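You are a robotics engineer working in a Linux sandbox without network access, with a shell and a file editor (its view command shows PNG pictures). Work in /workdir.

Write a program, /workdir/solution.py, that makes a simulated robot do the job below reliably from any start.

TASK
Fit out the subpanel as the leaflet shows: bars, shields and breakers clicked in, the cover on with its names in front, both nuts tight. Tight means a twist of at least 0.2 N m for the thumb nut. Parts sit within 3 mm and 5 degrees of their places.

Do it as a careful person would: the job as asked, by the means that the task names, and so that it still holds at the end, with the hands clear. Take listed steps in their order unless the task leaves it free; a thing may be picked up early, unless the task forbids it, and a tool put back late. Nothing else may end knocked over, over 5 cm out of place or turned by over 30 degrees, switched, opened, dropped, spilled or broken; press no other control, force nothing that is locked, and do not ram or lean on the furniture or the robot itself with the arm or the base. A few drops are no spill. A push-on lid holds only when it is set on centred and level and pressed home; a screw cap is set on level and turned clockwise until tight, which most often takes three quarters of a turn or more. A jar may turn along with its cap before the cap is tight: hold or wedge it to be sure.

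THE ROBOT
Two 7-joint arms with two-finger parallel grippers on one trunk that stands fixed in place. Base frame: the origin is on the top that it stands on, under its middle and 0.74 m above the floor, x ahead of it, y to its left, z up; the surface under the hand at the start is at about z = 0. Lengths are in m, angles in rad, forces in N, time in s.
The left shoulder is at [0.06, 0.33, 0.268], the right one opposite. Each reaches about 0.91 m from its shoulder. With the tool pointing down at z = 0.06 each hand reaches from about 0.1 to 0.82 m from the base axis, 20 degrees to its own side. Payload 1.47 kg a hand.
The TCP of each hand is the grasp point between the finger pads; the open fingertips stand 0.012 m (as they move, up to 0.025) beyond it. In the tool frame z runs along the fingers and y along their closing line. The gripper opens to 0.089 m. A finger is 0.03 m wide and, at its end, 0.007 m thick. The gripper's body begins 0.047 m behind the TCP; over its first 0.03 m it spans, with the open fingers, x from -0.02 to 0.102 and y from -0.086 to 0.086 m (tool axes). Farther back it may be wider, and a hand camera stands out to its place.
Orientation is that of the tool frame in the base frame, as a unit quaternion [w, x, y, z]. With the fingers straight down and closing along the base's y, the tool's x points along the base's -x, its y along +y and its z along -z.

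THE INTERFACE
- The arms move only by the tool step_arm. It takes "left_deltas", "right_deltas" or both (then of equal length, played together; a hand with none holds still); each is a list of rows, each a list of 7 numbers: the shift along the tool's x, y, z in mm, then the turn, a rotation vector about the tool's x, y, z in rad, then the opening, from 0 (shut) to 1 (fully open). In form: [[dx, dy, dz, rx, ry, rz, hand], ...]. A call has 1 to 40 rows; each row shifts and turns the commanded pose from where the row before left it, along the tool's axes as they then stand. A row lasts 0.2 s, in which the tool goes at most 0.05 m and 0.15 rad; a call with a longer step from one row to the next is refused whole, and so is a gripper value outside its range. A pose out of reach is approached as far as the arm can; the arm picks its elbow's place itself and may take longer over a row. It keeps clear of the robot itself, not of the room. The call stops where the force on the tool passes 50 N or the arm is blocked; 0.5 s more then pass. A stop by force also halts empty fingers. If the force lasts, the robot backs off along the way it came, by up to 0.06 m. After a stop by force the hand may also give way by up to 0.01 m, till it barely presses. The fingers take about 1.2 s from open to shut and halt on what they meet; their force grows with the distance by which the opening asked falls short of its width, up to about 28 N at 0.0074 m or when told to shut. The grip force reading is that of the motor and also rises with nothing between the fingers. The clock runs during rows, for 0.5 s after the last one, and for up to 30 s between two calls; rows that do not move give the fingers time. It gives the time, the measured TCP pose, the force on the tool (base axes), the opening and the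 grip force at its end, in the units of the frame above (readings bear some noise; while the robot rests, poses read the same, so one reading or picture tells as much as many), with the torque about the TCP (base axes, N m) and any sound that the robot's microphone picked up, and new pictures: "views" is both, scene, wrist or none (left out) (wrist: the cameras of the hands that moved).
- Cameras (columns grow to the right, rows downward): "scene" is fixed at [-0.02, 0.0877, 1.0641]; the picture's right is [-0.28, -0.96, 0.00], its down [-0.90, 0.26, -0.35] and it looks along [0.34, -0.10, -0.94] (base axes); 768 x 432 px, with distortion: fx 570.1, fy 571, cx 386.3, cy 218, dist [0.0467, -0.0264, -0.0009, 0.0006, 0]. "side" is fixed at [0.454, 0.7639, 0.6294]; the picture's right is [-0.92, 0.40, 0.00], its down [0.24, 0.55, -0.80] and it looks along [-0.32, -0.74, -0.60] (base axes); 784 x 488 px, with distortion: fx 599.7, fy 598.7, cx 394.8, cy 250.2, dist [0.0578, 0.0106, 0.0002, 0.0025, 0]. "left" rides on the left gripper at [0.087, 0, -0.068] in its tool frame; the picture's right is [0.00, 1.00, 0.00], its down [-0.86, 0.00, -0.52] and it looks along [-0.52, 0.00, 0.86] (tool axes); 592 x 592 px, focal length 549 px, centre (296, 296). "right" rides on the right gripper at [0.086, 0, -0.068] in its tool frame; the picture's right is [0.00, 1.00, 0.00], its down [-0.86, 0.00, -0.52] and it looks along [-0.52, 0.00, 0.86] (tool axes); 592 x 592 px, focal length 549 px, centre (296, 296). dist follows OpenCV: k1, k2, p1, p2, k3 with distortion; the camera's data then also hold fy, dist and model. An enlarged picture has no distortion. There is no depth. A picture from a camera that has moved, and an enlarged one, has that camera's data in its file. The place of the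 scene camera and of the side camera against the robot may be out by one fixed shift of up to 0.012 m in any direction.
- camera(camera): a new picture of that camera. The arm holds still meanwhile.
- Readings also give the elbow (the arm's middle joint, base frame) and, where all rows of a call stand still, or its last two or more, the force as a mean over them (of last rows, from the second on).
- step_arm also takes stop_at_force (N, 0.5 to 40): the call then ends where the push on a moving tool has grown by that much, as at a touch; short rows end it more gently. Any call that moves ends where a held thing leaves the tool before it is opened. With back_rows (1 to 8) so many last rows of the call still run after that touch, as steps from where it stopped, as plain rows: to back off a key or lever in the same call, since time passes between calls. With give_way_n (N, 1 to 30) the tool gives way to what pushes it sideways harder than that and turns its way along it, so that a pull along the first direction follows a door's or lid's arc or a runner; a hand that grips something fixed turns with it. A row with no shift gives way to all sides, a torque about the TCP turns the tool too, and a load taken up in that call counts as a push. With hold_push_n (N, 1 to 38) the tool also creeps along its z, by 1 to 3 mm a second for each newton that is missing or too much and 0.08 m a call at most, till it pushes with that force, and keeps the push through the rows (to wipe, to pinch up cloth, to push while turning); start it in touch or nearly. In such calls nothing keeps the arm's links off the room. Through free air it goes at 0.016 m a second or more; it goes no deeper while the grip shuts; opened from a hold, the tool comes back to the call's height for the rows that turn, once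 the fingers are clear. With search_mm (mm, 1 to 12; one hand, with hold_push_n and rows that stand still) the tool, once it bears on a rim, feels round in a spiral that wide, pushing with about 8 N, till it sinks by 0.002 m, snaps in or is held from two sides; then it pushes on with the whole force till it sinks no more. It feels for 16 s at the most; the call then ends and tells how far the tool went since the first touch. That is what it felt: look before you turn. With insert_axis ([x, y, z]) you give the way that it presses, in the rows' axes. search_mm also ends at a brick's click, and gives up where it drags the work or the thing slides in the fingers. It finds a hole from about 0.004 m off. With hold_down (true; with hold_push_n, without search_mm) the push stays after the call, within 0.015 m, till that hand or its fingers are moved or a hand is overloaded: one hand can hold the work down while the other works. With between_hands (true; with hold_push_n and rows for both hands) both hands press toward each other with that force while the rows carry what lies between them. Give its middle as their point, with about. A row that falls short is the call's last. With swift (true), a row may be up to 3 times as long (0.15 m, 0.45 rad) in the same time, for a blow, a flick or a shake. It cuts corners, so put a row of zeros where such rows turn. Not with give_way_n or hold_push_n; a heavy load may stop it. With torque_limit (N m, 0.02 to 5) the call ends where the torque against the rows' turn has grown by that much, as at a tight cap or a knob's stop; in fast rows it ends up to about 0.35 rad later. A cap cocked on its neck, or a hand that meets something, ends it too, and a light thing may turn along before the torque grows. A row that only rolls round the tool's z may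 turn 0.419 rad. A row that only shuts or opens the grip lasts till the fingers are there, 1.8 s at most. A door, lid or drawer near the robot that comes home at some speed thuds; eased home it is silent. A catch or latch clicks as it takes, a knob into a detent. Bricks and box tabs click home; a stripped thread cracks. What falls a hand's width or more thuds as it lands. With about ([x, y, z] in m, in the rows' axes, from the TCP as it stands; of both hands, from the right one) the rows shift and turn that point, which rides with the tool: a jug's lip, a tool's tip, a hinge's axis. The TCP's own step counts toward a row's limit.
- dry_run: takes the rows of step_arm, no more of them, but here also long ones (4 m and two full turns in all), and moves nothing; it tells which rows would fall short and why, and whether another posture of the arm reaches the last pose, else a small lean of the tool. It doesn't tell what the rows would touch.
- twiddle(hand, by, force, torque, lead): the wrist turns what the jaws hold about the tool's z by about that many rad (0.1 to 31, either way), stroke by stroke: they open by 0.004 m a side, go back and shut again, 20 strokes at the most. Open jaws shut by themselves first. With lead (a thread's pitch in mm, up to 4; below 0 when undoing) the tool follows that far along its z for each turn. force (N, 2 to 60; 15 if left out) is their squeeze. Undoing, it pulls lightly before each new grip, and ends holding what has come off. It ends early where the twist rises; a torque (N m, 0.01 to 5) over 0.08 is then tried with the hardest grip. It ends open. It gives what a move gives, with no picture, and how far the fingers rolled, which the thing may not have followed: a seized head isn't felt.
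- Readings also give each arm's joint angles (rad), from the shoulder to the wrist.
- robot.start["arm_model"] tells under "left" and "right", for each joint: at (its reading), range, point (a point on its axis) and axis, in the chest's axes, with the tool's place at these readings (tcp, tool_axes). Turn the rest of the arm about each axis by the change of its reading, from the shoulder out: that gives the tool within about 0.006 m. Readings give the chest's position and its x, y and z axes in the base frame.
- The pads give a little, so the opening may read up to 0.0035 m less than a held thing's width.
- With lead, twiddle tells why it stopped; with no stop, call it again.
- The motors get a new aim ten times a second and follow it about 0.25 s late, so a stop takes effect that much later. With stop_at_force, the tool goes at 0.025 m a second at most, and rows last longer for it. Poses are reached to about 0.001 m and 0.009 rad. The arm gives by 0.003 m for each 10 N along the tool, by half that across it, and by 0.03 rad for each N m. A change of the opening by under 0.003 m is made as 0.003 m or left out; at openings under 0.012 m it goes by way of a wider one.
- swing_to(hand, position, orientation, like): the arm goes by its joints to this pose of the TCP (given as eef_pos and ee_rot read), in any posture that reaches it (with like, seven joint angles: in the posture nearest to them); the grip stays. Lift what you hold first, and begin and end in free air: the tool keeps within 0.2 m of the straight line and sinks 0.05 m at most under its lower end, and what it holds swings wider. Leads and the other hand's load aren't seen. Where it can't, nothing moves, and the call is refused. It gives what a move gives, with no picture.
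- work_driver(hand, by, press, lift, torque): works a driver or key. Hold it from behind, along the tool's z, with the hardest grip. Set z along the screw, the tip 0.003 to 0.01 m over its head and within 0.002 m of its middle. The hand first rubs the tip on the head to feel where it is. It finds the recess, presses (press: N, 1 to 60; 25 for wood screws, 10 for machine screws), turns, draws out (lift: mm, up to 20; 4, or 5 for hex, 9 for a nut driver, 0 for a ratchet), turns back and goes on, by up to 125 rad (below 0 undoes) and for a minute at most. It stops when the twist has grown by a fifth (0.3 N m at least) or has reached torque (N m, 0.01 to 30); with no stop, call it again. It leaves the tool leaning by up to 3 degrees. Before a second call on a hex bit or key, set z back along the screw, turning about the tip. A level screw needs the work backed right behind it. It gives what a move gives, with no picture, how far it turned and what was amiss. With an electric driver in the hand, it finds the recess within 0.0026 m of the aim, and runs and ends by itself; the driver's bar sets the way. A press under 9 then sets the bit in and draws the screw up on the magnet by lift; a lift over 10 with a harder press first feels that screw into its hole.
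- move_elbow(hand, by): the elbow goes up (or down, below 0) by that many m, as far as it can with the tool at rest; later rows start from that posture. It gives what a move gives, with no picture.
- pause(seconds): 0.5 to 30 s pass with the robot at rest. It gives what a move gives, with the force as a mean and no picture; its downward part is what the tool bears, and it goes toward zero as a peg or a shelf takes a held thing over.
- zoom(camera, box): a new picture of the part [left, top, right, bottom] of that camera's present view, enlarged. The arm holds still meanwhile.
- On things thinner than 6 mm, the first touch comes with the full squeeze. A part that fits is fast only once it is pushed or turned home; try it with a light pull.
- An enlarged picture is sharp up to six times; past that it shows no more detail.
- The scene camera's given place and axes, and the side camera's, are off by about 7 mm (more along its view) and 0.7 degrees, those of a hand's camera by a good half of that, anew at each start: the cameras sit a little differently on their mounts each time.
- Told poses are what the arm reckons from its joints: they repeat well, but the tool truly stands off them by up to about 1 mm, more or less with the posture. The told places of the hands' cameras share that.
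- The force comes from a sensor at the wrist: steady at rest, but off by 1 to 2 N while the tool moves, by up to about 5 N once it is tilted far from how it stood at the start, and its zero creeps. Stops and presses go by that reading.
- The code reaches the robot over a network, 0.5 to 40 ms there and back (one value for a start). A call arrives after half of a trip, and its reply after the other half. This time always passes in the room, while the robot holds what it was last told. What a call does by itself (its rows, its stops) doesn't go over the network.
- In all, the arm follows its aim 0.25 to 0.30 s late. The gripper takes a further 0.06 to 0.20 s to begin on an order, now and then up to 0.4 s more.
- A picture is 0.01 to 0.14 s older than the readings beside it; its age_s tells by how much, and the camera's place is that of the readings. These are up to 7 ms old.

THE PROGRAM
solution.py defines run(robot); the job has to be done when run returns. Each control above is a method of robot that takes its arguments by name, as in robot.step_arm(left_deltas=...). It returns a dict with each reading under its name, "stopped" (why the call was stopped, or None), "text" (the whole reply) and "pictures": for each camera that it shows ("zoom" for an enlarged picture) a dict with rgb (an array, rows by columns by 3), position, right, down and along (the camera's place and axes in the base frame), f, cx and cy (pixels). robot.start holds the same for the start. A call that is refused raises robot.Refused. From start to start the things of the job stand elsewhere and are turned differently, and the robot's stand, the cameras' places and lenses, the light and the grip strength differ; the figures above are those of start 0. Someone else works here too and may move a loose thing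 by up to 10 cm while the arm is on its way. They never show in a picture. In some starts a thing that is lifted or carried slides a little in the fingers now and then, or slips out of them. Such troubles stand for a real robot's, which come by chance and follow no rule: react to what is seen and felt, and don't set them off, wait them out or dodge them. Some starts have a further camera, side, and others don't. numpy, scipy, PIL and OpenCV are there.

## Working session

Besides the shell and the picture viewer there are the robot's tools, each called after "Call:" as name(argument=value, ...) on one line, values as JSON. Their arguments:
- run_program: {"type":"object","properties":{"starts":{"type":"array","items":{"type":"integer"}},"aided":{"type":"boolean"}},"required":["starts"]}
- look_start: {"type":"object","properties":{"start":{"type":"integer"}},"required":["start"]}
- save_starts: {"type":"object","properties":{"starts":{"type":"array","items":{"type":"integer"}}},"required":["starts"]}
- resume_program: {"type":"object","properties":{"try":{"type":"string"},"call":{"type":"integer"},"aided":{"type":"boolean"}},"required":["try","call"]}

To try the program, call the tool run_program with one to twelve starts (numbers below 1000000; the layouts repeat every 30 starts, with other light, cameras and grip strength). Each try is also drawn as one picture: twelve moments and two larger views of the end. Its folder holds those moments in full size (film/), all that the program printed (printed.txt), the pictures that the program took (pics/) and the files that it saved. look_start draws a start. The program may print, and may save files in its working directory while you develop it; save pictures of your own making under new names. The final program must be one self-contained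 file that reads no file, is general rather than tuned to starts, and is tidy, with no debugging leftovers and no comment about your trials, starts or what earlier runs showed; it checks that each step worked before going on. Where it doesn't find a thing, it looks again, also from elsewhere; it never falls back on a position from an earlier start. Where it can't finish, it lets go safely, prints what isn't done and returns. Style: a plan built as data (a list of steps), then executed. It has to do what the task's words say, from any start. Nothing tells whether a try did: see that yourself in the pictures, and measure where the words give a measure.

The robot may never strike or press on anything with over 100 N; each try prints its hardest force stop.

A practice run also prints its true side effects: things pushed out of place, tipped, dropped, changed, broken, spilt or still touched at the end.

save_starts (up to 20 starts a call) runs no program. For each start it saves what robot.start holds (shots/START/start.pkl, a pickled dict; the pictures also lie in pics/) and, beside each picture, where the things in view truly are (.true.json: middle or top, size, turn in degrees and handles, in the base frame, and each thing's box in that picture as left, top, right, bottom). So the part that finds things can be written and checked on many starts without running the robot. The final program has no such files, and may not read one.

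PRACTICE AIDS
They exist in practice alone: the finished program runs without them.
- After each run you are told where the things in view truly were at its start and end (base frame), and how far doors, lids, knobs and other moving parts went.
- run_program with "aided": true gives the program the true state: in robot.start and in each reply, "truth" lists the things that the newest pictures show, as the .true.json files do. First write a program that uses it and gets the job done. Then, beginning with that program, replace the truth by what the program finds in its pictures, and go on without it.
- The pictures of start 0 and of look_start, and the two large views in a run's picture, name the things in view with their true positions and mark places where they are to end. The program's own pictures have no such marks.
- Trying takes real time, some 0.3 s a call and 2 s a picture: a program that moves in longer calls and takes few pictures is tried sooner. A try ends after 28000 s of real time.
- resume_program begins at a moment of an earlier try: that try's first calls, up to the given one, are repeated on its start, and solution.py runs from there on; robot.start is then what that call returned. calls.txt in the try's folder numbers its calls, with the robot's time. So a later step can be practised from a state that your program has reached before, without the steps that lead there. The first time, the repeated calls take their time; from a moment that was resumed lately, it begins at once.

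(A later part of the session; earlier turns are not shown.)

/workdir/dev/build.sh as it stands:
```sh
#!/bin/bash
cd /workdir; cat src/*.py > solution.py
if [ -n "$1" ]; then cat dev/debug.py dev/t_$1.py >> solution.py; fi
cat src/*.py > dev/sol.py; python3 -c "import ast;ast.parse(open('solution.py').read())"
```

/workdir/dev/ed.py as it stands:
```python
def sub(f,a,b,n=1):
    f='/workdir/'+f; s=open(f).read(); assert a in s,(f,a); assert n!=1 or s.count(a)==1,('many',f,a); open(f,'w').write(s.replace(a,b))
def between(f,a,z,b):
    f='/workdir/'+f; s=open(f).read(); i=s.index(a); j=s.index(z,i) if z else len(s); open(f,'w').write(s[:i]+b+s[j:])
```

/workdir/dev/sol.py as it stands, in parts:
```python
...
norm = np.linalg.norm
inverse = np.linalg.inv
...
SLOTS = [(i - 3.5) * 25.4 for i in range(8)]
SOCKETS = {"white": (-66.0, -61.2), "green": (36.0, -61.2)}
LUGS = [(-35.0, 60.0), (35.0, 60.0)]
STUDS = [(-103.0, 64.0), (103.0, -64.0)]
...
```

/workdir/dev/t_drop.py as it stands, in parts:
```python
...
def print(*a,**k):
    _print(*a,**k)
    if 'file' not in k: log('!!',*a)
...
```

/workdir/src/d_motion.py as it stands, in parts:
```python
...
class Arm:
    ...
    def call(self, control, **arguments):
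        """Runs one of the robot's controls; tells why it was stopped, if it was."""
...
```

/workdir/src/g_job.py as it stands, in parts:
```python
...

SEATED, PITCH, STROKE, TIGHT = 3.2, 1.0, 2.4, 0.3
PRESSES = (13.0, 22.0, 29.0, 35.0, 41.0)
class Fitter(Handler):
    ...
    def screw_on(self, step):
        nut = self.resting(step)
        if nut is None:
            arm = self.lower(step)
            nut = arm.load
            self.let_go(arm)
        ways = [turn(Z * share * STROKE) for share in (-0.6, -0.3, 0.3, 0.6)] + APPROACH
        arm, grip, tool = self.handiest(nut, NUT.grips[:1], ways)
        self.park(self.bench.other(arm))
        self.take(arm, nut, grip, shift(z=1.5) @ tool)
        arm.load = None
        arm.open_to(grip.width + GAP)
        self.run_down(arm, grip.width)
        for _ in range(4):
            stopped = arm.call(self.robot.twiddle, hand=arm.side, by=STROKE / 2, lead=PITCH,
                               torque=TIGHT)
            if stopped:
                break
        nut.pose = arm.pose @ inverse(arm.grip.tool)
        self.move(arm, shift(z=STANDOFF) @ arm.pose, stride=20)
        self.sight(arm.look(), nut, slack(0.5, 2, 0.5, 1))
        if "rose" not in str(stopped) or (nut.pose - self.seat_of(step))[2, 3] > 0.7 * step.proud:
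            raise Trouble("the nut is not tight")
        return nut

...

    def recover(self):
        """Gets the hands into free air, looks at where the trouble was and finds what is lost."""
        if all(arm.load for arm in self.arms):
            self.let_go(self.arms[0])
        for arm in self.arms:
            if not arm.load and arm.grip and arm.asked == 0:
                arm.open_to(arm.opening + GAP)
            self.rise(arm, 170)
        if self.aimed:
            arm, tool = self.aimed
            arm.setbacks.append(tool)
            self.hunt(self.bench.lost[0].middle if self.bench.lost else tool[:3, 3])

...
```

Call:
resume_program(try="033_start65", call=590, aided=true)

```text
start 65: the program ran to its end; ended at 1270 s after 17 calls; force stops 0; side effects: none; picture: runs/035_start65/film.png
truly, at the start (base frame, m): subpanel box middle [0.269, 0.042, 0.036], turned 167.0 degrees; panel cover middle [0.338, 0.305, 0.037], turned -89.0 degrees; neutral bar middle [0.194, 0.248, 0.02], turned -89.0 degrees; ground bar middle [0.203, 0.372, 0.015], turned 119.0 degrees; lug shield middle [0.219, -0.188, 0.019], turned -87.0 degrees; lug shield middle [0.207, -0.238, 0.019], turned -137.0 degrees; thirty amp breaker middle [0.406, -0.239, 0.021], turned 84.0 degrees; twenty amp breaker middle [0.307, -0.305, 0.039], turned -87.0 degrees; fifteen amp breaker middle [0.436, -0.36, 0.021], turned 51.0 degrees; fifteen amp breaker middle [0.3, -0.181, 0.039], turned -87.0 degrees; twenty amp breaker middle [0.413, -0.175, 0.039], turned -87.0 degrees; thirty amp breaker middle [0.304, -0.243, 0.039], turned -87.0 degrees; twenty amp breaker middle [0.42, -0.299, 0.039], turned -87.0 degrees; fifteen amp breaker middle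 [0.303, -0.379, 0.021], turned -95.0 degrees; thumb nut middle [0.225, -0.308, 0.017], turned -87.0 degrees; thumb nut middle [0.228, -0.368, 0.017], turned -87.0 degrees
truly, at the end (base frame, m): subpanel box middle [0.269, 0.041, 0.036], turned 167.0 degrees; panel cover middle [0.27, 0.041, 0.068], turned 166.0 degrees; thirty amp breaker middle [0.356, 0.021, 0.044], turned 167.0 degrees; twenty amp breaker middle [0.207, 0.056, 0.044], turned 167.0 degrees; fifteen amp breaker middle [0.282, 0.039, 0.044], turned 167.0 degrees; fifteen amp breaker middle [0.306, 0.033, 0.044], turned 166.0 degrees; twenty amp breaker middle [0.331, 0.027, 0.044], turned 166.0 degrees; thirty amp breaker middle [0.232, 0.05, 0.044], turned 167.0 degrees; twenty amp breaker middle [0.257, 0.044, 0.044], turned 167.0 degrees; fifteen amp breaker middle [0.183, 0.062, 0.044], turned 167.0 degrees; thumb nut middle [0.184, 0.128, 0.067], turned -88.0 degrees; thumb nut middle [0.355, -0.045, 0.067], turned -48.0 degrees; panel cover board middle [0.293, 0.305, 0.013], turned -89.0 degrees; leaflet middle [0.608, 0.014, 0.133], turned -92.0 degrees
shut 0.02 [-84.0]
0.005 0.28 [-84.0] | 0.01 0.16 [-84.0] | 0.015 0.18 [-85.0] | 0.02 0.3 [-85.0] | 0.025 0.37 [-85.0] | 0.03 0.19 [-86.0] | 0.035 0.44 [-86.0] | 0.04 0.14 [-86.0] | 0.045 0.31 [-87.0] | 0.05 0.34 [-87.0] | 0.055 0.27 [-87.0] | 0.06 0.3 [-87.0] | 0.065 0.16 [-88.0] | 0.07 0.27 [-88.0] |
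```

```bash
cd /workdir && cat > solution.py <<'EOF'
def run(robot):
    def yaw():
        r = robot.camera(camera="right")
        return [t.get("yaw", [v for k,v in t.items() if "turn" in k]) for t in r["truth"] if t["name"]=="thumb nut" and t["centre"][0]<0.25 or t["name"]=="subpanel box"]
    print("left at", yaw())
    r = robot.twiddle(hand="right", by=-1.8, lead=-1, torque=1.0, force=40)
    print("undone", yaw(), r["stopped"], r.get("fingers rolled"))
    for t in (0.1, 0.15, 0.2, 0.25, 0.3, 0.3, 0.35, 0.4, 0.4, 0.5, 0.6, 0.8, 1.2):
        r = robot.twiddle(hand="right", by=2.0, lead=1, torque=t)
        print(t, yaw(), str(r["stopped"])[-30:], r.get("fingers rolled"), r.get("heard"))
EOF
```

```text
(no output)
```

Call:
resume_program(try="033_start65", call=590, aided=true)

```text
start 65: the program ran to its end; ended at 1454 s after 29 calls; force stops 0; side effects: none; picture: runs/036_start65/film.png
truly, at the start (base frame, m): subpanel box middle [0.269, 0.042, 0.036], turned 167.0 degrees; panel cover middle [0.338, 0.305, 0.037], turned -89.0 degrees; neutral bar middle [0.194, 0.248, 0.02], turned -89.0 degrees; ground bar middle [0.203, 0.372, 0.015], turned 119.0 degrees; lug shield middle [0.219, -0.188, 0.019], turned -87.0 degrees; lug shield middle [0.207, -0.238, 0.019], turned -137.0 degrees; thirty amp breaker middle [0.406, -0.239, 0.021], turned 84.0 degrees; twenty amp breaker middle [0.307, -0.305, 0.039], turned -87.0 degrees; fifteen amp breaker middle [0.436, -0.36, 0.021], turned 51.0 degrees; fifteen amp breaker middle [0.3, -0.181, 0.039], turned -87.0 degrees; twenty amp breaker middle [0.413, -0.175, 0.039], turned -87.0 degrees; thirty amp breaker middle [0.304, -0.243, 0.039], turned -87.0 degrees; twenty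 amp breaker middle [0.42, -0.299, 0.039], turned -87.0 degrees; fifteen amp breaker middle [0.303, -0.379, 0.021], turned -95.0 degrees; thumb nut middle [0.225, -0.308, 0.017], turned -87.0 degrees; thumb nut middle [0.228, -0.368, 0.017], turned -87.0 degrees
truly, at the end (base frame, m): subpanel box middle [0.269, 0.042, 0.036], turned 167.0 degrees; panel cover middle [0.27, 0.041, 0.068], turned 166.0 degrees; thirty amp breaker middle [0.356, 0.021, 0.044], turned 167.0 degrees; twenty amp breaker middle [0.207, 0.056, 0.044], turned 167.0 degrees; fifteen amp breaker middle [0.282, 0.039, 0.044], turned 167.0 degrees; fifteen amp breaker middle [0.306, 0.033, 0.044], turned 166.0 degrees; twenty amp breaker middle [0.331, 0.027, 0.044], turned 166.0 degrees; thirty amp breaker middle [0.232, 0.05, 0.044], turned 167.0 degrees; twenty amp breaker middle [0.257, 0.044, 0.044], turned 167.0 degrees; fifteen amp breaker middle [0.183, 0.062, 0.044], turned 167.0 degrees; thumb nut middle [0.184, 0.128, 0.067], turned -103.0 degrees; thumb nut middle [0.355, -0.045, 0.067], turned -48.0 degrees; panel cover board middle [0.293, 0.305, 0.013], turned -89.0 degrees; impeller board middle [0.24, 0.415, -0.205], turned -90.0 degrees; orange lead middle [0.522, 0.362, 0.012]; leaflet middle [0.608, 0.014, 0.133], turned -92.0 degrees
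left at [167.0, -84.0]
undone [167.0, 14.0] None -1.798
0.1 [167.0, -67.0] t rose to the torque asked for 1.361 None
0.15 [167.0, -74.0] t rose to the torque asked for 0.122 None
0.2 [167.0, -75.0] t rose to the torque asked for 0.017 None
0.25 [167.0, -79.0] t rose to the torque asked for 0.017 None
0.3 [167.0, -82.0] t rose to the torque asked for 0.017 None
0.3 [167.0, -85.0] t rose to the torque asked for 0.017 None
0.35 [167.0, -88.0] t rose to the torque asked for 0.017 None
0.4 [167.0, -94.0] t rose to the torque asked for 0.017 None
0.4 [167.0, -98.0] t rose to the torque asked for 0.017 None
0.5 [167.0, -101.0] None 2.007 None
0.6 [167.0, -102.0] None 2.007 None
0.8 [167.0, -103.0] None 2.007 None
1.2 [167.0, -103.0] None 2.007 None
```

```bash
cd /workdir/dev && python3 - <<'EOF'
from ed import *
between('src/g_job.py','''        for _ in range(4):
            stopped = arm.call(self.robot.twiddle''','''        nut.pose = arm.pose @ inverse(arm.grip.tool)''','''        tight = self.tighten(arm)
''')
sub('src/g_job.py','''if "rose" not in str(stopped) or (nut.pose''','''if not tight or (nut.pose''')
sub('src/g_job.py','''    def recover(self):
''','''    def tighten(self, arm):
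        """Twists a nut tight, and a little on for a reserve; tells whether it got tight.

        Less twist is asked for where the fingers keep slipping round.
        """
        twist = functools.partial(arm.call, self.robot.twiddle, hand=arm.side, lead=PITCH)
        stops = (twist(by=STROKE / 2, torque=share * TIGHT) for share in (1.5, 1.5, 1.5, 1.3, 1.15))
        tight = "rose" in next(filter(None, stops), "")
        if tight:
            twist(by=0.2, torque=1.8 * TIGHT)
        return tight

    def recover(self):
''')
sub('src/g_job.py','3.2, 1.0, 2.4, 0.3','3.2, 1.0, 2.4, 0.2')
EOF
cd /workdir; awk 'length>100{print FILENAME":"FNR": "$0}' src/*.py; dev/build.sh; sed -n '/def screw_on/,/def run_down/p' solution.py; grep -c "" solution.py; grep -nE "truth|pickle|open\(|log\(" solution.py; cp solution.py dev/candidate1.py
```

```text
    def screw_on(self, step):
        nut = self.resting(step)
        if nut is None:
            arm = self.lower(step)
            nut = arm.load
            self.let_go(arm)
        ways = [turn(Z * share * STROKE) for share in (-0.6, -0.3, 0.3, 0.6)] + APPROACH
        arm, grip, tool = self.handiest(nut, NUT.grips[:1], ways)
        self.park(self.bench.other(arm))
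        self.take(arm, nut, grip, shift(z=1.5) @ tool)
        arm.load = None
        arm.open_to(grip.width + GAP)
        self.run_down(arm, grip.width)
        tight = self.tighten(arm)
        nut.pose = arm.pose @ inverse(arm.grip.tool)
        self.move(arm, shift(z=STANDOFF) @ arm.pose, stride=20)
        self.sight(arm.look(), nut, slack(0.5, 2, 0.5, 1))
        if not tight or (nut.pose - self.seat_of(step))[2, 3] > 0.7 * step.proud:
            raise Trouble("the nut is not tight")
        return nut

    def run_down(self, arm, width):
2065
```

Call:
run_program(starts=[121,124,126,127,128,129,131,133,134,135,137,138])

```text
start 121: the program ran to its end; ended at 1139 s after 538 calls; force stops 0; side effects: none; picture: runs/037_start121/film.png
truly, at the start (base frame, m): subpanel box middle [0.299, 0.015, 0.036], turned -95.0 degrees; panel cover middle [0.34, 0.315, 0.037], turned -85.0 degrees; neutral bar middle [0.184, 0.225, 0.015], turned -174.0 degrees; ground bar middle [0.19, 0.356, 0.02], turned -85.0 degrees; lug shield middle [0.189, -0.22, 0.019], turned -88.0 degrees; lug shield middle [0.191, -0.28, 0.019], turned -88.0 degrees; thirty amp breaker middle [0.386, -0.273, 0.039], turned -88.0 degrees; twenty amp breaker middle [0.274, -0.338, 0.039], turned -88.0 degrees; fifteen amp breaker middle [0.389, -0.397, 0.039], turned -88.0 degrees; fifteen amp breaker middle [0.271, -0.215, 0.039], turned -88.0 degrees; twenty amp breaker middle [0.384, -0.211, 0.039], turned -88.0 degrees; thirty amp breaker middle [0.273, -0.276, 0.039], turned -88.0 degrees; twenty amp breaker middle [0.387, -0.335, 0.039], turned -88.0 degrees; fifteen amp breaker middle [0.277, -0.415, 0.021], turned 66.0 degrees; thumb nut middle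 [0.2, -0.333, 0.017], turned -122.0 degrees; thumb nut middle [0.194, -0.4, 0.017], turned -88.0 degrees
truly, at the end (base frame, m): subpanel box middle [0.299, 0.015, 0.036], turned -96.0 degrees; panel cover middle [0.299, 0.015, 0.068], turned -96.0 degrees; neutral bar middle [0.244, 0.086, 0.033], turned 84.0 degrees; ground bar middle [0.234, -0.015, 0.033], turned -96.0 degrees; lug shield middle [0.362, 0.044, 0.032], turned 60.0 degrees; lug shield middle [0.355, -0.026, 0.032], turned 96.0 degrees; thirty amp breaker middle [0.307, 0.103, 0.044], turned -95.0 degrees; twenty amp breaker middle [0.292, -0.048, 0.044], turned -96.0 degrees; fifteen amp breaker middle [0.3, 0.027, 0.044], turned -95.0 degrees; fifteen amp breaker middle [0.302, 0.053, 0.045], turned -95.0 degrees; twenty amp breaker middle [0.305, 0.078, 0.044], turned -95.0 degrees; thirty amp breaker middle [0.295, -0.023, 0.044], turned -96.0 degrees; twenty amp breaker middle [0.297, 0.002, 0.044], turned -95.0 degrees; fifteen amp breaker middle [0.29, -0.074, 0.044], turned -95.0 degrees; thumb nut middle [0.225, -0.082, 0.067], turned -57.0 degrees; thumb nut middle [0.372, 0.111, 0.067], turned 41.0 degrees
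15 A breaker in slot 3: the 15 A breaker is not in the fingers
20 A breaker in slot 7: the 20 A breaker is not in the fingers
The subpanel is fitted out.

start 124: the program ran to its end; ended at 1058 s after 498 calls; force stops 0; side effects: none; picture: runs/037_start124/film.png
truly, at the start (base frame, m): subpanel box middle [0.302, 0.013, 0.036], turned -165.0 degrees; panel cover middle [0.357, 0.296, 0.037], turned -93.0 degrees; neutral bar middle [0.209, 0.248, 0.02], turned -93.0 degrees; ground bar middle [0.197, 0.364, 0.015], turned -25.0 degrees; lug shield middle [0.23, -0.188, 0.019], turned 151.0 degrees; lug shield middle [0.236, -0.264, 0.019], turned -91.0 degrees; thirty amp breaker middle [0.431, -0.267, 0.039], turned -91.0 degrees; twenty amp breaker middle [0.316, -0.327, 0.039], turned -91.0 degrees; fifteen amp breaker middle [0.428, -0.391, 0.039], turned -91.0 degrees; fifteen amp breaker middle [0.319, -0.203, 0.039], turned -91.0 degrees; twenty amp breaker middle [0.413, -0.191, 0.021], turned 28.0 degrees; thirty amp breaker middle [0.318, -0.265, 0.039], turned -91.0 degrees; twenty amp breaker middle [0.429, -0.329, 0.039], turned -91.0 degrees; fifteen amp breaker middle [0.315, -0.389, 0.039], turned -91.0 degrees; thumb nut middle [0.234, -0.324, 0.017], turned -91.0 degrees; thumb nut middle [0.233, -0.384, 0.017], turned -91.0 degrees
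truly, at the end (base frame, m): subpanel box middle [0.303, 0.012, 0.036], turned -165.0 degrees; panel cover middle [0.303, 0.012, 0.068], turned -166.0 degrees; neutral bar middle [0.351, 0.088, 0.033], turned -165.0 degrees; ground bar middle [0.253, 0.062, 0.033], turned 15.0 degrees; lug shield middle [0.352, -0.037, 0.032], turned 140.0 degrees; lug shield middle [0.284, -0.055, 0.032], turned -9.0 degrees; thirty amp breaker middle [0.266, 0.002, 0.044], turned -165.0 degrees; twenty amp breaker middle [0.364, 0.028, 0.044], turned -165.0 degrees; fifteen amp breaker middle [0.217, -0.01, 0.045], turned -165.0 degrees; fifteen amp breaker middle [0.34, 0.022, 0.044], turned -165.0 degrees; twenty amp breaker middle [0.242, -0.004, 0.044], turned -165.0 degrees; thirty amp breaker middle [0.389, 0.035, 0.044], turned -165.0 degrees; twenty amp breaker middle [0.291, 0.009, 0.044], turned -165.0 degrees; fifteen amp breaker middle [0.315, 0.015, 0.044], turned -165.0 degrees; thumb nut middle [0.187, 0.048, 0.067], turned -18.0 degrees; thumb nut middle [0.419, -0.024, 0.067], turned 3.0 degrees
neutral bar in the white socket: the neutral bar is not in the fingers
The subpanel is fitted out.

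start 126: the program ran to its end; ended at 1076 s after 508 calls; force stops 0; side effects: none; picture: runs/037_start126/film.png
truly, at the start (base frame, m): subpanel box middle [0.281, 0.047, 0.036], turned -90.0 degrees; panel cover middle [0.335, 0.328, 0.037], turned -89.0 degrees; neutral bar middle [0.19, 0.271, 0.02], turned -89.0 degrees; ground bar middle [0.203, 0.374, 0.015], turned -117.0 degrees; lug shield middle [0.231, -0.135, 0.019], turned -96.0 degrees; lug shield middle [0.225, -0.212, 0.019], turned -50.0 degrees; thirty amp breaker middle [0.419, -0.213, 0.039], turned -96.0 degrees; twenty amp breaker middle [0.301, -0.264, 0.039], turned -96.0 degrees; fifteen amp breaker middle [0.407, -0.336, 0.039], turned -96.0 degrees; fifteen amp breaker middle [0.313, -0.14, 0.039], turned -96.0 degrees; twenty amp breaker middle [0.425, -0.151, 0.039], turned -96.0 degrees; thirty amp breaker middle [0.307, -0.202, 0.039], turned -96.0 degrees; twenty amp breaker middle [0.413, -0.275, 0.039], turned -96.0 degrees; fifteen amp breaker middle [0.295, -0.325, 0.039], turned -96.0 degrees; thumb nut middle [0.219, -0.255, 0.017], turned -96.0 degrees; thumb nut middle [0.214, -0.314, 0.017], turned -96.0 degrees
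truly, at the end (base frame, m): subpanel box middle [0.281, 0.048, 0.036], turned -90.0 degrees; panel cover middle [0.281, 0.047, 0.068], turned -90.0 degrees; neutral bar middle [0.22, 0.114, 0.033], turned -90.0 degrees; ground bar middle [0.22, 0.012, 0.033], turned 90.0 degrees; lug shield middle [0.341, 0.082, 0.032], turned -33.0 degrees; lug shield middle [0.341, 0.012, 0.032], turned -94.0 degrees; thirty amp breaker middle [0.281, 0.009, 0.044], turned -90.0 degrees; twenty amp breaker middle [0.281, 0.111, 0.044], turned -90.0 degrees; fifteen amp breaker middle [0.281, 0.06, 0.044], turned -90.0 degrees; fifteen amp breaker middle [0.281, 0.086, 0.044], turned -90.0 degrees; twenty amp breaker middle [0.281, 0.035, 0.044], turned -90.0 degrees; thirty amp breaker middle [0.281, 0.136, 0.044], turned -90.0 degrees; twenty amp breaker middle [0.281, -0.016, 0.044], turned -90.0 degrees; fifteen amp breaker middle [0.281, -0.041, 0.044], turned -90.0 degrees; thumb nut middle [0.345, 0.15, 0.067], turned -78.0 degrees; thumb nut middle [0.217, -0.055, 0.067], turned -77.0 degrees
ground bar in the green socket: the ground bar is not in the fingers
15 A breaker in slot 8: the 15 A breaker is not in the fingers
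The subpanel is fitted out.

start 127: the program ran to its end; ended at 1138 s after 512 calls; force stops 0; side effects: none; picture: runs/037_start127/film.png
truly, at the start (base frame, m): subpanel box middle [0.331, 0.106, 0.036], turned -176.0 degrees; panel cover middle [0.352, 0.343, 0.037], turned -91.0 degrees; neutral bar middle [0.191, 0.292, 0.015], turned 6.0 degrees; ground bar middle [0.208, 0.401, 0.02], turned -91.0 degrees; lug shield middle [0.227, -0.137, 0.019], turned -91.0 degrees; lug shield middle [0.226, -0.197, 0.019], turned -91.0 degrees; thirty amp breaker middle [0.421, -0.2, 0.039], turned -91.0 degrees; twenty amp breaker middle [0.307, -0.26, 0.039], turned -91.0 degrees; fifteen amp breaker middle [0.418, -0.324, 0.039], turned -91.0 degrees; fifteen amp breaker middle [0.309, -0.136, 0.039], turned -91.0 degrees; twenty amp breaker middle [0.422, -0.138, 0.039], turned -91.0 degrees; thirty amp breaker middle [0.294, -0.215, 0.021], turned 82.0 degrees; twenty amp breaker middle [0.42, -0.262, 0.039], turned -91.0 degrees; fifteen amp breaker middle [0.305, -0.321, 0.039], turned -91.0 degrees; thumb nut middle [0.225, -0.257, 0.017], turned -91.0 degrees; thumb nut middle [0.212, -0.323, 0.017], turned -37.0 degrees
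truly, at the end (base frame, m): subpanel box middle [0.331, 0.106, 0.036], turned -176.0 degrees; panel cover middle [0.331, 0.105, 0.068], turned -177.0 degrees; neutral bar middle [0.393, 0.171, 0.033], turned -176.0 degrees; ground bar middle [0.291, 0.164, 0.033], turned -177.0 degrees; lug shield middle [0.369, 0.048, 0.032], turned -51.0 degrees; lug shield middle [0.299, 0.044, 0.032], turned -148.0 degrees; thirty amp breaker middle [0.419, 0.111, 0.044], turned -176.0 degrees; twenty amp breaker middle [0.318, 0.105, 0.044], turned -176.0 degrees; fifteen amp breaker middle [0.242, 0.1, 0.044], turned -176.0 degrees; fifteen amp breaker middle [0.369, 0.108, 0.044], turned -177.0 degrees; twenty amp breaker middle [0.394, 0.109, 0.044], turned -176.0 degrees; thirty amp breaker middle [0.293, 0.103, 0.044], turned -177.0 degrees; twenty amp breaker middle [0.267, 0.102, 0.044], turned -176.0 degrees; fifteen amp breaker middle [0.343, 0.106, 0.044], turned -176.0 degrees; thumb nut middle [0.437, 0.048, 0.067], turned -89.0 degrees; thumb nut middle [0.224, 0.163, 0.067], turned -51.0 degrees
The subpanel is fitted out.

start 128: the program ran to its end; ended at 1128 s after 531 calls; force stops 0; side effects: none; picture: runs/037_start128/film.png
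truly, at the start (base frame, m): subpanel box middle [0.286, 0.013, 0.036], turned -103.0 degrees; panel cover middle [0.362, 0.303, 0.037], turned -91.0 degrees; neutral bar middle [0.216, 0.25, 0.02], turned -91.0 degrees; ground bar middle [0.223, 0.352, 0.015], turned -67.0 degrees; lug shield middle [0.206, -0.207, 0.019], turned 39.0 degrees; lug shield middle [0.204, -0.252, 0.019], turned -90.0 degrees; thirty amp breaker middle [0.399, -0.251, 0.039], turned -90.0 degrees; twenty amp breaker middle [0.286, -0.313, 0.039], turned -90.0 degrees; fifteen amp breaker middle [0.399, -0.375, 0.039], turned -90.0 degrees; fifteen amp breaker middle [0.286, -0.189, 0.039], turned -90.0 degrees; twenty amp breaker middle [0.399, -0.189, 0.039], turned -90.0 degrees; thirty amp breaker middle [0.286, -0.251, 0.039], turned -90.0 degrees; twenty amp breaker middle [0.415, -0.327, 0.021], turned -63.0 degrees; fifteen amp breaker middle [0.28, -0.388, 0.021], turned -29.0 degrees; thumb nut middle [0.204, -0.312, 0.017], turned -90.0 degrees; thumb nut middle [0.204, -0.372, 0.017], turned -90.0 degrees
truly, at the end (base frame, m): subpanel box middle [0.285, 0.012, 0.036], turned -103.0 degrees; panel cover middle [0.285, 0.013, 0.068], turned -104.0 degrees; neutral bar middle [0.241, 0.091, 0.033], turned -104.0 degrees; ground bar middle [0.218, -0.009, 0.033], turned 77.0 degrees; lug shield middle [0.352, 0.032, 0.032], turned 142.0 degrees; lug shield middle [0.336, -0.036, 0.032], turned 0.0 degrees; thirty amp breaker middle [0.277, -0.025, 0.044], turned -103.0 degrees; twenty amp breaker middle [0.283, 0.0, 0.044], turned -103.0 degrees; fifteen amp breaker middle [0.288, 0.025, 0.044], turned -103.0 degrees; fifteen amp breaker middle [0.294, 0.05, 0.044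], turned -103.0 degrees; twenty amp breaker middle [0.3, 0.074, 0.044], turned -103.0 degrees; thirty amp breaker middle [0.306, 0.099, 0.044], turned -103.0 degrees; twenty amp breaker middle [0.271, -0.049, 0.044], turned -103.0 degrees; fifteen amp breaker middle [0.265, -0.074, 0.044], turned -103.0 degrees; thumb nut middle [0.372, 0.098, 0.067], turned -53.0 degrees; thumb nut middle [0.199, -0.073, 0.067], turned -15.0 degrees
neutral bar in the white socket: the fingers did not get round the neutral bar
The subpanel is fitted out.

start 129: the program ran to its end; ended at 970 s after 460 calls; force stops 0; side effects: none; picture: runs/037_start129/film.png
truly, at the start (base frame, m): subpanel box middle [0.287, -0.09, 0.036], turned -15.0 degrees; panel cover middle [0.352, 0.189, 0.037], turned -95.0 degrees; neutral bar middle [0.202, 0.147, 0.02], turned -95.0 degrees; ground bar middle [0.212, 0.256, 0.02], turned -95.0 degrees; lug shield middle [0.195, -0.293, 0.019], turned -84.0 degrees; lug shield middle [0.201, -0.353, 0.019], turned -84.0 degrees; thirty amp breaker middle [0.394, -0.332, 0.039], turned -84.0 degrees; twenty amp breaker middle [0.288, -0.405, 0.039], turned -84.0 degrees; fifteen amp breaker middle [0.407, -0.456, 0.039], turned -84.0 degrees; fifteen amp breaker middle [0.276, -0.282, 0.039], turned -84.0 degrees; twenty amp breaker middle [0.388, -0.271, 0.039], turned -84.0 degrees; thirty amp breaker middle [0.282, -0.344, 0.039], turned -84.0 degrees; twenty amp breaker middle [0.401, -0.394, 0.039], turned -84.0 degrees; fifteen amp breaker middle [0.294, -0.467, 0.039], turned -84.0 degrees; thumb nut middle [0.207, -0.413, 0.017], turned -84.0 degrees; thumb nut middle [0.212, -0.472, 0.017], turned -84.0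 degrees
truly, at the end (base frame, m): subpanel box middle [0.286, -0.09, 0.036], turned -15.0 degrees; panel cover middle [0.286, -0.091, 0.068], turned -15.0 degrees; neutral bar middle [0.207, -0.133, 0.033], turned 165.0 degrees; ground bar middle [0.305, -0.159, 0.033], turned -15.0 degrees; lug shield middle [0.268, -0.024, 0.032], turned 154.0 degrees; lug shield middle [0.335, -0.041, 0.032], turned 143.0 degrees; thirty amp breaker middle [0.2, -0.068, 0.044], turned -15.0 degrees; twenty amp breaker middle [0.225, -0.074, 0.044], turned -15.0 degrees; fifteen amp breaker middle [0.372, -0.113, 0.044], turned -14.0 degrees; fifteen amp breaker middle [0.249, -0.081, 0.044], turned -15.0 degrees; twenty amp breaker middle [0.348, -0.107, 0.044], turned -15.0 degrees; thirty amp breaker middle [0.323, -0.1, 0.044], turned -15.0 degrees; twenty amp breaker middle [0.299, -0.094, 0.044], turned -15.0 degrees; fifteen amp breaker middle [0.274, -0.087, 0.044], turned -15.0 degrees; thumb nut middle [0.369, -0.179, 0.067], turned -95.0 degrees; thumb nut middle [0.203, -0.002, 0.067], turned -19.0 degrees
nut 1 tight: the thumb nut is not in the fingers
The subpanel is fitted out.

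start 131: the program ran to its end; ended at 1104 s after 499 calls; force stops 0; side effects: none; picture: runs/037_start131/film.png
truly, at the start (base frame, m): subpanel box middle [0.322, 0.105, 0.036], turned -103.0 degrees; panel cover middle [0.357, 0.397, 0.037], turned -93.0 degrees; neutral bar middle [0.201, 0.331, 0.015], turned 40.0 degrees; ground bar middle [0.215, 0.458, 0.02], turned -93.0 degrees; lug shield middle [0.192, -0.086, 0.019], turned -90.0 degrees; lug shield middle [0.192, -0.146, 0.019], turned -90.0 degrees; thirty amp breaker middle [0.387, -0.145, 0.039], turned -90.0 degrees; twenty amp breaker middle [0.274, -0.207, 0.039], turned -90.0 degrees; fifteen amp breaker middle [0.387, -0.269, 0.039], turned -90.0 degrees; fifteen amp breaker middle [0.274, -0.083, 0.039], turned -90.0 degrees; twenty amp breaker middle [0.387, -0.083, 0.039], turned -90.0 degrees; thirty amp breaker middle [0.274, -0.145, 0.039], turned -90.0 degrees; twenty amp breaker middle [0.387, -0.207, 0.039], turned -90.0 degrees; fifteen amp breaker middle [0.274, -0.269, 0.039], turned -90.0 degrees; thumb nut middle [0.192, -0.206, 0.017], turned -90.0 degrees; thumb nut middle [0.192, -0.266, 0.017], turned -90.0 degrees
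truly, at the end (base frame, m): subpanel box middle [0.321, 0.105, 0.036], turned -103.0 degrees; panel cover middle [0.322, 0.106, 0.068], turned -102.0 degrees; neutral bar middle [0.276, 0.183, 0.033], turned 77.0 degrees; ground bar middle [0.254, 0.083, 0.033], turned -103.0 degrees; lug shield middle [0.372, 0.058, 0.032], turned -42.0 degrees; lug shield middle [0.388, 0.126, 0.032], turned -29.0 degrees; thirty amp breaker middle [0.313, 0.068, 0.044], turned -102.0 degrees; twenty amp breaker middle [0.319, 0.093, 0.044], turned -103.0 degrees; fifteen amp breaker middle [0.302, 0.018, 0.044], turned -102.0 degrees; fifteen amp breaker middle [0.33, 0.142, 0.044], turned -102.0 degrees; twenty amp breaker middle [0.335, 0.167, 0.044], turned -102.0 degrees; thirty amp breaker middle [0.341, 0.192, 0.044], turned -102.0 degrees; twenty amp breaker middle [0.308, 0.043, 0.044], turned -103.0 degrees; fifteen amp breaker middle [0.324, 0.118, 0.044], turned -103.0 degrees; thumb nut middle [0.406, 0.192, 0.067], turned -178.0 degrees; thumb nut middle [0.236, 0.019, 0.067], turned -65.0 degrees
The subpanel is fitted out.

start 133: the program ran to its end; ended at 1205 s after 576 calls; force stops 0; side effects: none; picture: runs/037_start133/film.png
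truly, at the start (base frame, m): subpanel box middle [0.328, 0.04, 0.036], turned 173.0 degrees; panel cover middle [0.365, 0.313, 0.037], turned -90.0 degrees; neutral bar middle [0.22, 0.257, 0.02], turned -90.0 degrees; ground bar middle [0.22, 0.367, 0.02], turned -90.0 degrees; lug shield middle [0.225, -0.208, 0.019], turned -88.0 degrees; lug shield middle [0.247, -0.286, 0.019], turned -165.0 degrees; thirty amp breaker middle [0.422, -0.261, 0.039], turned -88.0 degrees; twenty amp breaker middle [0.311, -0.327, 0.039], turned -88.0 degrees; fifteen amp breaker middle [0.426, -0.385, 0.039], turned -88.0 degrees; fifteen amp breaker middle [0.307, -0.203, 0.039], turned -88.0 degrees; twenty amp breaker middle [0.42, -0.199, 0.039], turned -88.0 degrees; thirty amp breaker middle [0.309, -0.265, 0.039], turned -88.0 degrees; twenty amp breaker middle [0.424, -0.323, 0.039], turned -88.0 degrees; fifteen amp breaker middle [0.313, -0.389, 0.039], turned -88.0 degrees; thumb nut middle [0.229, -0.328, 0.017], turned -88.0 degrees; thumb nut middle [0.231, -0.388, 0.017], turned -88.0 degrees
truly, at the end (base frame, m): subpanel box middle [0.328, 0.039, 0.036], turned 173.0 degrees; panel cover middle [0.327, 0.04, 0.068], turned 174.0 degrees; neutral bar middle [0.4, 0.092, 0.033], turned -7.0 degrees; ground bar middle [0.299, 0.104, 0.033], turned -7.0 degrees; lug shield middle [0.355, -0.024, 0.032], turned -39.0 degrees; lug shield middle [0.286, -0.016, 0.032], turned -125.0 degrees; thirty amp breaker middle [0.29, 0.044, 0.044], turned 173.0 degrees; twenty amp breaker middle [0.315, 0.041, 0.044], turned 173.0 degrees; fifteen amp breaker middle [0.239, 0.05, 0.044], turned 173.0 degrees; fifteen amp breaker middle [0.365, 0.035, 0.044], turned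 173.0 degrees; twenty amp breaker middle [0.391, 0.032, 0.044], turned 173.0 degrees; thirty amp breaker middle [0.416, 0.029, 0.044], turned 173.0 degrees; twenty amp breaker middle [0.265, 0.047, 0.044], turned 173.0 degrees; fifteen amp breaker middle [0.34, 0.038, 0.044], turned 173.0 degrees; thumb nut middle [0.233, 0.115, 0.067], turned -66.0 degrees; thumb nut middle [0.422, -0.036, 0.067], turned -41.0 degrees
15 A breaker in slot 4: the 15 A breaker is not in the fingers
15 A breaker in slot 4: the 15 A breaker is not in the fingers
15 A breaker in slot 8: the 15 A breaker is not in the fingers
The subpanel is fitted out.

start 134: the program ran to its end; ended at 1002 s after 466 calls; force stops 0; side effects: none; picture: runs/037_start134/film.png
truly, at the start (base frame, m): subpanel box middle [0.31, 0.07, 0.036], turned -91.0 degrees; panel cover middle [0.372, 0.339, 0.037], turned -88.0 degrees; neutral bar middle [0.229, 0.28, 0.02], turned -88.0 degrees; ground bar middle [0.226, 0.39, 0.02], turned -88.0 degrees; lug shield middle [0.221, -0.159, 0.019], turned 85.0 degrees; lug shield middle [0.212, -0.219, 0.019], turned -87.0 degrees; thirty amp breaker middle [0.407, -0.207, 0.039], turned -87.0 degrees; twenty amp breaker middle [0.297, -0.275, 0.039], turned -87.0 degrees; fifteen amp breaker middle [0.393, -0.344, 0.021], turned 34.0 degrees; fifteen amp breaker middle [0.306, -0.139, 0.021], turned 108.0 degrees; twenty amp breaker middle [0.403, -0.145, 0.039], turned -87.0 degrees; thirty amp breaker middle [0.294, -0.213, 0.039], turned -87.0 degrees; twenty amp breaker middle [0.41, -0.269, 0.039], turned -87.0 degrees; fifteen amp breaker middle [0.301, -0.337, 0.039], turned -87.0 degrees; thumb nut middle [0.215,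 -0.279, 0.017], turned -87.0 degrees; thumb nut middle [0.219, -0.339, 0.017], turned -87.0 degrees
truly, at the end (base frame, m): subpanel box middle [0.31, 0.07, 0.036], turned -91.0 degrees; panel cover middle [0.311, 0.07, 0.068], turned -91.0 degrees; neutral bar middle [0.25, 0.137, 0.033], turned -91.0 degrees; ground bar middle [0.249, 0.035, 0.033], turned 89.0 degrees; lug shield middle [0.371, 0.104, 0.032], turned 150.0 degrees; lug shield middle [0.37, 0.034, 0.032], turned -125.0 degrees; thirty amp breaker middle [0.31, 0.032, 0.044], turned -91.0 degrees; twenty amp breaker middle [0.311, 0.133, 0.044], turned -91.0 degrees; fifteen amp breaker middle [0.31, 0.083, 0.044], turned -91.0 degrees; fifteen amp breaker middle [0.309, -0.019, 0.044], turned -91.0 degrees; twenty amp breaker middle [0.31, 0.057, 0.044], turned -91.0 degrees; thirty amp breaker middle [0.311, 0.159, 0.044], turned -91.0 degrees; twenty amp breaker middle [0.309, 0.006, 0.044], turned -91.0 degrees; fifteen amp breaker middle [0.311, 0.108, 0.044], turned -91.0 degrees; thumb nut middle [0.375, 0.172, 0.067], turned 16.0 degrees; thumb nut middle [0.245, -0.032, 0.067], turned -7.0 degrees
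The subpanel is fitted out.

start 135: the program ran to its end; ended at 1108 s after 514 calls; force stops 0; side effects: none; picture: runs/037_start135/film.png
truly, at the start (base frame, m): subpanel box middle [0.305, 0.134, 0.036], turned -1.0 degrees; panel cover middle [0.348, 0.424, 0.037], turned -86.0 degrees; neutral bar middle [0.207, 0.359, 0.02], turned -86.0 degrees; ground bar middle [0.2, 0.469, 0.02], turned -86.0 degrees; lug shield middle [0.231, -0.114, 0.019], turned -95.0 degrees; lug shield middle [0.226, -0.174, 0.019], turned -95.0 degrees; thirty amp breaker middle [0.421, -0.188, 0.039], turned -95.0 degrees; twenty amp breaker middle [0.303, -0.241, 0.039], turned -95.0 degrees; fifteen amp breaker middle [0.411, -0.312, 0.039], turned -95.0 degrees; fifteen amp breaker middle [0.304, -0.093, 0.021], turned -16.0 degrees; twenty amp breaker middle [0.434, -0.111, 0.021], turned -30.0 degrees; thirty amp breaker middle [0.308, -0.179, 0.039], turned -95.0 degrees; twenty amp breaker middle [0.416, -0.25, 0.039], turned -95.0 degrees; fifteen amp breaker middle [0.298, -0.303, 0.039], turned -95.0 degrees; thumb nut middle [0.222, -0.233, 0.017], turned -95.0 degrees; thumb nut middle [0.21, -0.301, 0.017], turned 41.0 degrees
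truly, at the end (base frame, m): subpanel box middle [0.305, 0.134, 0.036], turned -1.0 degrees; panel cover middle [0.306, 0.133, 0.068], turned -1.0 degrees; neutral bar middle [0.238, 0.074, 0.033], turned 179.0 degrees; ground bar middle [0.34, 0.072, 0.033], turned 179.0 degrees; lug shield middle [0.272, 0.194, 0.032], turned -55.0 degrees; lug shield middle [0.342, 0.193, 0.032], turned -113.0 degrees; thirty amp breaker middle [0.343, 0.133, 0.044], turned -1.0 degrees; twenty amp breaker middle [0.242, 0.135, 0.044], turned -2.0 degrees; fifteen amp breaker middle [0.267, 0.135, 0.044], turned -2.0 degrees; fifteen amp breaker middle [0.394, 0.132, 0.044], turned -2.0 degrees; twenty amp breaker middle [0.369, 0.132, 0.044], turned -1.0 degrees; thirty amp breaker middle [0.216, 0.136, 0.044], turned -2.0 degrees; twenty amp breaker middle [0.318, 0.133, 0.044], turned -1.0 degrees; fifteen amp breaker middle [0.292, 0.134, 0.044], turned -1.0 degrees; thumb nut middle [0.204, 0.2, 0.067], turned -120.0 degrees; thumb nut middle [0.407, 0.067, 0.067], turned 58.0 degrees
The subpanel is fitted out.

start 137: the program ran to its end; ended at 1055 s after 496 calls; force stops 0; side effects: none; picture: runs/037_start137/film.png
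truly, at the start (base frame, m): subpanel box middle [0.269, -0.062, 0.036], turned 177.0 degrees; panel cover middle [0.35, 0.306, 0.037], turned -79.0 degrees; neutral bar middle [0.204, 0.206, 0.015], turned 157.0 degrees; ground bar middle [0.197, 0.333, 0.02], turned -79.0 degrees; lug shield middle [0.218, -0.269, 0.019], turned 88.0 degrees; lug shield middle [0.231, -0.313, 0.019], turned -92.0 degrees; thirty amp breaker middle [0.426, -0.317, 0.039], turned -92.0 degrees; twenty amp breaker middle [0.311, -0.376, 0.039], turned -92.0 degrees; fifteen amp breaker middle [0.422, -0.441, 0.039], turned -92.0 degrees; fifteen amp breaker middle [0.306, -0.253, 0.021], turned 119.0 degrees; twenty amp breaker middle [0.427, -0.255, 0.039], turned -92.0 degrees; thirty amp breaker middle [0.313, -0.314, 0.039], turned -92.0 degrees; twenty amp breaker middle [0.424, -0.379, 0.039], turned -92.0 degrees; fifteen amp breaker middle [0.31, -0.438, 0.039], turned -92.0 degrees; thumb nut middle [0.229, -0.373, 0.017], turned -92.0 degrees; thumb nut middle [0.228, -0.433, 0.017], turned -92.0 degrees
truly, at the end (base frame, m): subpanel box middle [0.269, -0.062, 0.036], turned 177.0 degrees; panel cover middle [0.269, -0.061, 0.068], turned 177.0 degrees; neutral bar middle [0.338, -0.005, 0.033], turned -3.0 degrees; ground bar middle [0.236, 0.001, 0.033], turned 177.0 degrees; lug shield middle [0.231, -0.12, 0.032], turned 155.0 degrees; lug shield middle [0.301, -0.124, 0.032], turned -18.0 degrees; thirty amp breaker middle [0.357, -0.067, 0.044], turned 178.0 degrees; twenty amp breaker middle [0.256, -0.061, 0.044], turned 177.0 degrees; fifteen amp breaker middle [0.282, -0.063, 0.044], turned 177.0 degrees; fifteen amp breaker middle [0.18, -0.058,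 0.044], turned 177.0 degrees; twenty amp breaker middle [0.332, -0.065, 0.044], turned 177.0 degrees; thirty amp breaker middle [0.231, -0.06, 0.044], turned 177.0 degrees; twenty amp breaker middle [0.205, -0.059, 0.044], turned 177.0 degrees; fifteen amp breaker middle [0.307, -0.064, 0.044], turned 177.0 degrees; thumb nut middle [0.169, 0.007, 0.067], turned -40.0 degrees; thumb nut middle [0.368, -0.131, 0.067], turned -52.0 degrees
20 A breaker in slot 7: the 20 A breaker is not in the fingers
The subpanel is fitted out.

start 138: the program ran to its end; ended at 1013 s after 475 calls; force stops 0; side effects: none; picture: runs/037_start138/film.png
truly, at the start (base frame, m): subpanel box middle [0.27, -0.022, 0.036], turned 176.0 degrees; panel cover middle [0.362, 0.267, 0.037], turned -96.0 degrees; neutral bar middle [0.196, 0.215, 0.015], turned 26.0 degrees; ground bar middle [0.224, 0.337, 0.02], turned -96.0 degrees; lug shield middle [0.215, -0.213, 0.019], turned -90.0 degrees; lug shield middle [0.202, -0.279, 0.019], turned 53.0 degrees; thirty amp breaker middle [0.41, -0.274, 0.039], turned -90.0 degrees; twenty amp breaker middle [0.296, -0.335, 0.039], turned -90.0 degrees; fifteen amp breaker middle [0.409, -0.398, 0.039], turned -90.0 degrees; fifteen amp breaker middle [0.297, -0.211, 0.039], turned -90.0 degrees; twenty amp breaker middle [0.41, -0.212, 0.039], turned -90.0 degrees; thirty amp breaker middle [0.297, -0.273, 0.039], turned -90.0 degrees; twenty amp breaker middle [0.409, -0.336, 0.039], turned -90.0 degrees; fifteen amp breaker middle [0.296, -0.397, 0.039], turned -90.0 degrees; thumb nut middle [0.214, -0.333, 0.017], turned -90.0 degrees; thumb nut middle [0.214, -0.393, 0.017], turned -90.0 degrees
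truly, at the end (base frame, m): subpanel box middle [0.269, -0.022, 0.036], turned 177.0 degrees; panel cover middle [0.269, -0.023, 0.068], turned 177.0 degrees; neutral bar middle [0.339, 0.034, 0.033], turned 176.0 degrees; ground bar middle [0.237, 0.041, 0.033], turned -3.0 degrees; lug shield middle [0.301, -0.084, 0.032], turned -37.0 degrees; lug shield middle [0.231, -0.08, 0.032], turned 72.0 degrees; thirty amp breaker middle [0.358, -0.028, 0.044], turned 177.0 degrees; twenty amp breaker middle [0.206, -0.019, 0.044], turned 177.0 degrees; fifteen amp breaker middle [0.181, -0.017, 0.044], turned 177.0 degrees; fifteen amp breaker middle [0.307, -0.025, 0.044], turned 177.0 degrees; twenty amp breaker middle [0.333, -0.026, 0.044], turned 177.0 degrees; thirty amp breaker middle [0.231, -0.02, 0.044], turned 177.0 degrees; twenty amp breaker middle [0.257, -0.022, 0.044], turned 177.0 degrees; fifteen amp breaker middle [0.282, -0.023, 0.044], turned 177.0 degrees; thumb nut middle [0.368, -0.093, 0.067], turned -123.0 degrees; thumb nut middle [0.17, 0.048, 0.067], turned -96.0 degrees
The subpanel is fitted out.
```

```bash
cd /workdir/dev && cat > meas.py <<'EOF'
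import numpy as np, sys
from sol import SLOTS,SOCKETS,LUGS,STUDS
# per line: start | box x y yaw | cover | neutral | ground | 2 shields x y | 8 breakers x y yaw (30 20 15 15 20 30 20 15) | 2 nuts x y
order=[30,20,15,15,20,30,20,15]
for line in sys.stdin:
    v=[float(a) for a in line.split()]
    if not v: continue
    s,b=v[0],v[1:4]; a=np.radians(b[2]); R=np.array([[np.cos(a),np.sin(a)],[-np.sin(a),np.cos(a)]])
    loc=lambda p:R@(np.array(p[:2])-b[:2]); d=lambda p,T:min(np.linalg.norm(loc(p)-t) for t in T); ang=lambda y,m:abs((y-b[2]+m/2)%m-m/2)
    c,n,g=v[4:7],v[7:10],v[10:13]; sh=[v[13:15],v[15:17]]; br=[v[17+3*i:20+3*i] for i in range(8)]; nu=[v[41:43],v[43:45]]; assert len(v)==45
    D=[d(c,[(0,0)]),d(n,[SOCKETS['white']]),d(g,[SOCKETS['green']])]+[d(p,LUGS) for p in sh]+[d(p,[(x,0) for x,o in zip(SLOTS,order) if o==k]) for p,k in zip(br,order)]+[d(p,STUDS) for p in nu]
    A=[ang(c[2],360),ang(n[2],180),ang(g[2],180)]+[ang(p[2],360) for p in br]
    print(int(s),'worst mm %.1f'%max(D),'worst deg',max(A))
EOF
python3 meas.py <<'EOF'
121 299 15 -96 299 15 -96 244 86 84 234 -15 -96 362 44 355 -26 307 103 -95 292 -48 -96 300 27 -95 302 53 -95 305 78 -95 295 -23 -96 297 2 -95 290 -74 -95 225 -82 372 111
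124 303 12 -165 303 12 -166 351 88 -165 253 62 15 352 -37 284 -55 266 2 -165 364 28 -165 217 -10 -165 340 22 -165 242 -4 -165 389 35 -165 291 9 -165 315 15 -165 187 48 419 -24
126 281 48 -90 281 47 -90 220 114 -90 220 12 90 341 82 341 12 281 9 -90 281 111 -90 281 60 -90 281 86 -90 281 35 -90 281 136 -90 281 -16 -90 281 -41 -90 345 150 217 -55
127 331 106 -176 331 105 -177 393 171 -176 291 164 -177 369 48 299 44 419 111 -176 318 105 -176 242 100 -176 369 108 -177 394 109 -176 293 103 -177 267 102 -176 343 106 -176 437 48 224 163
128 285 12 -103 285 13 -104 241 91 -104 218 -9 77 352 32 336 -36 277 -25 -103 283 0 -103 288 25 -103 294 50 -103 300 74 -103 306 99 -103 271 -49 -103 265 -74 -103 372 98 199 -73
129 286 -90 -15 286 -91 -15 207 -133 165 305 -159 -15 268 -24 335 -41 200 -68 -15 225 -74 -15 372 -113 -14 249 -81 -15 348 -107 -15 323 -100 -15 299 -94 -15 274 -87 -15 369 -179 203 -2
131 321 105 -103 322 106 -102 276 183 77 254 83 -103 372 58 388 126 313 68 -102 319 93 -103 302 18 -102 330 142 -102 335 167 -102 341 192 -102 308 43 -103 324 118 -103 406 192 236 19
133 328 39 173 327 40 174 400 92 -7 299 104 -7 355 -24 286 -16 290 44 173 315 41 173 239 50 173 365 35 173 391 32 173 416 29 173 265 47 173 340 38 173 233 115 422 -36
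134 310 70 -91 311 70 -91 250 137 -91 249 35 89 371 104 370 34 310 32 -91 311 133 -91 310 83 -91 309 -19 -91 310 57 -91 311 159 -91 309 6 -91 311 108 -91 375 172 245 -32
135 305 134 -1 306 133 -1 238 74 179 340 72 179 272 194 342 193 343 133 -1 242 135 -2 267 135 -2 394 132 -2 369 132 -1 216 136 -2 318 133 -1 292 134 -1 204 200 407 67
137 269 -62 177 269 -61 177 338 -5 -3 236 1 177 231 -120 301 -124 357 -67 178 256 -61 177 282 -63 177 180 -58 177 332 -65 177 231 -60 177 205 -59 177 307 -64 177 169 7 368 -131
138 269 -22 177 269 -23 177 339 34 176 237 41 -3 301 -84 231 -80 358 -28 177 206 -19 177 181 -17 177 307 -25 177 333 -26 177 231 -20 177 257 -22 177 282 -23 177 368 -93 170 48
EOF
cd /workdir; grep -n -i "stopped\|touch\|force" runs/037_start128/calls.txt | head -5 | cut -c1-200; sed -n 60,66p runs/037_start128/calls.txt; ls runs/037_start128/pics/*.png | sed 's/.*\///' | sed -n 18,32p | tr '\n' ' '
```

```text
121 worst mm 1.5 worst deg 1.0
124 worst mm 1.0 worst deg 1.0
126 worst mm 1.0 worst deg 0.0
127 worst mm 1.8 worst deg 1.0
128 worst mm 1.5 worst deg 1.0
129 worst mm 1.1 worst deg 1.0
131 worst mm 1.4 worst deg 1.0
133 worst mm 1.4 worst deg 1.0
134 worst mm 1.0 worst deg 0.0
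135 worst mm 1.4 worst deg 1.0
137 worst mm 1.0 worst deg 1.0
138 worst mm 1.9 worst deg 1.0
60 119.9 s swing_to
61 121.0 s pause
62 121.0 s camera
63 123.6 s swing_to
64 124.6 s pause
65 124.6 s camera
66 127.2 s swing_to
065_left.png 070_left.png 078_right.png 081_right.png 085_right.png 088_right.png 092_right.png 095_right.png 099_right.png 103_right.png 110_left.png 118_left.png 122_left.png 126_left.png 135_left.png 
```

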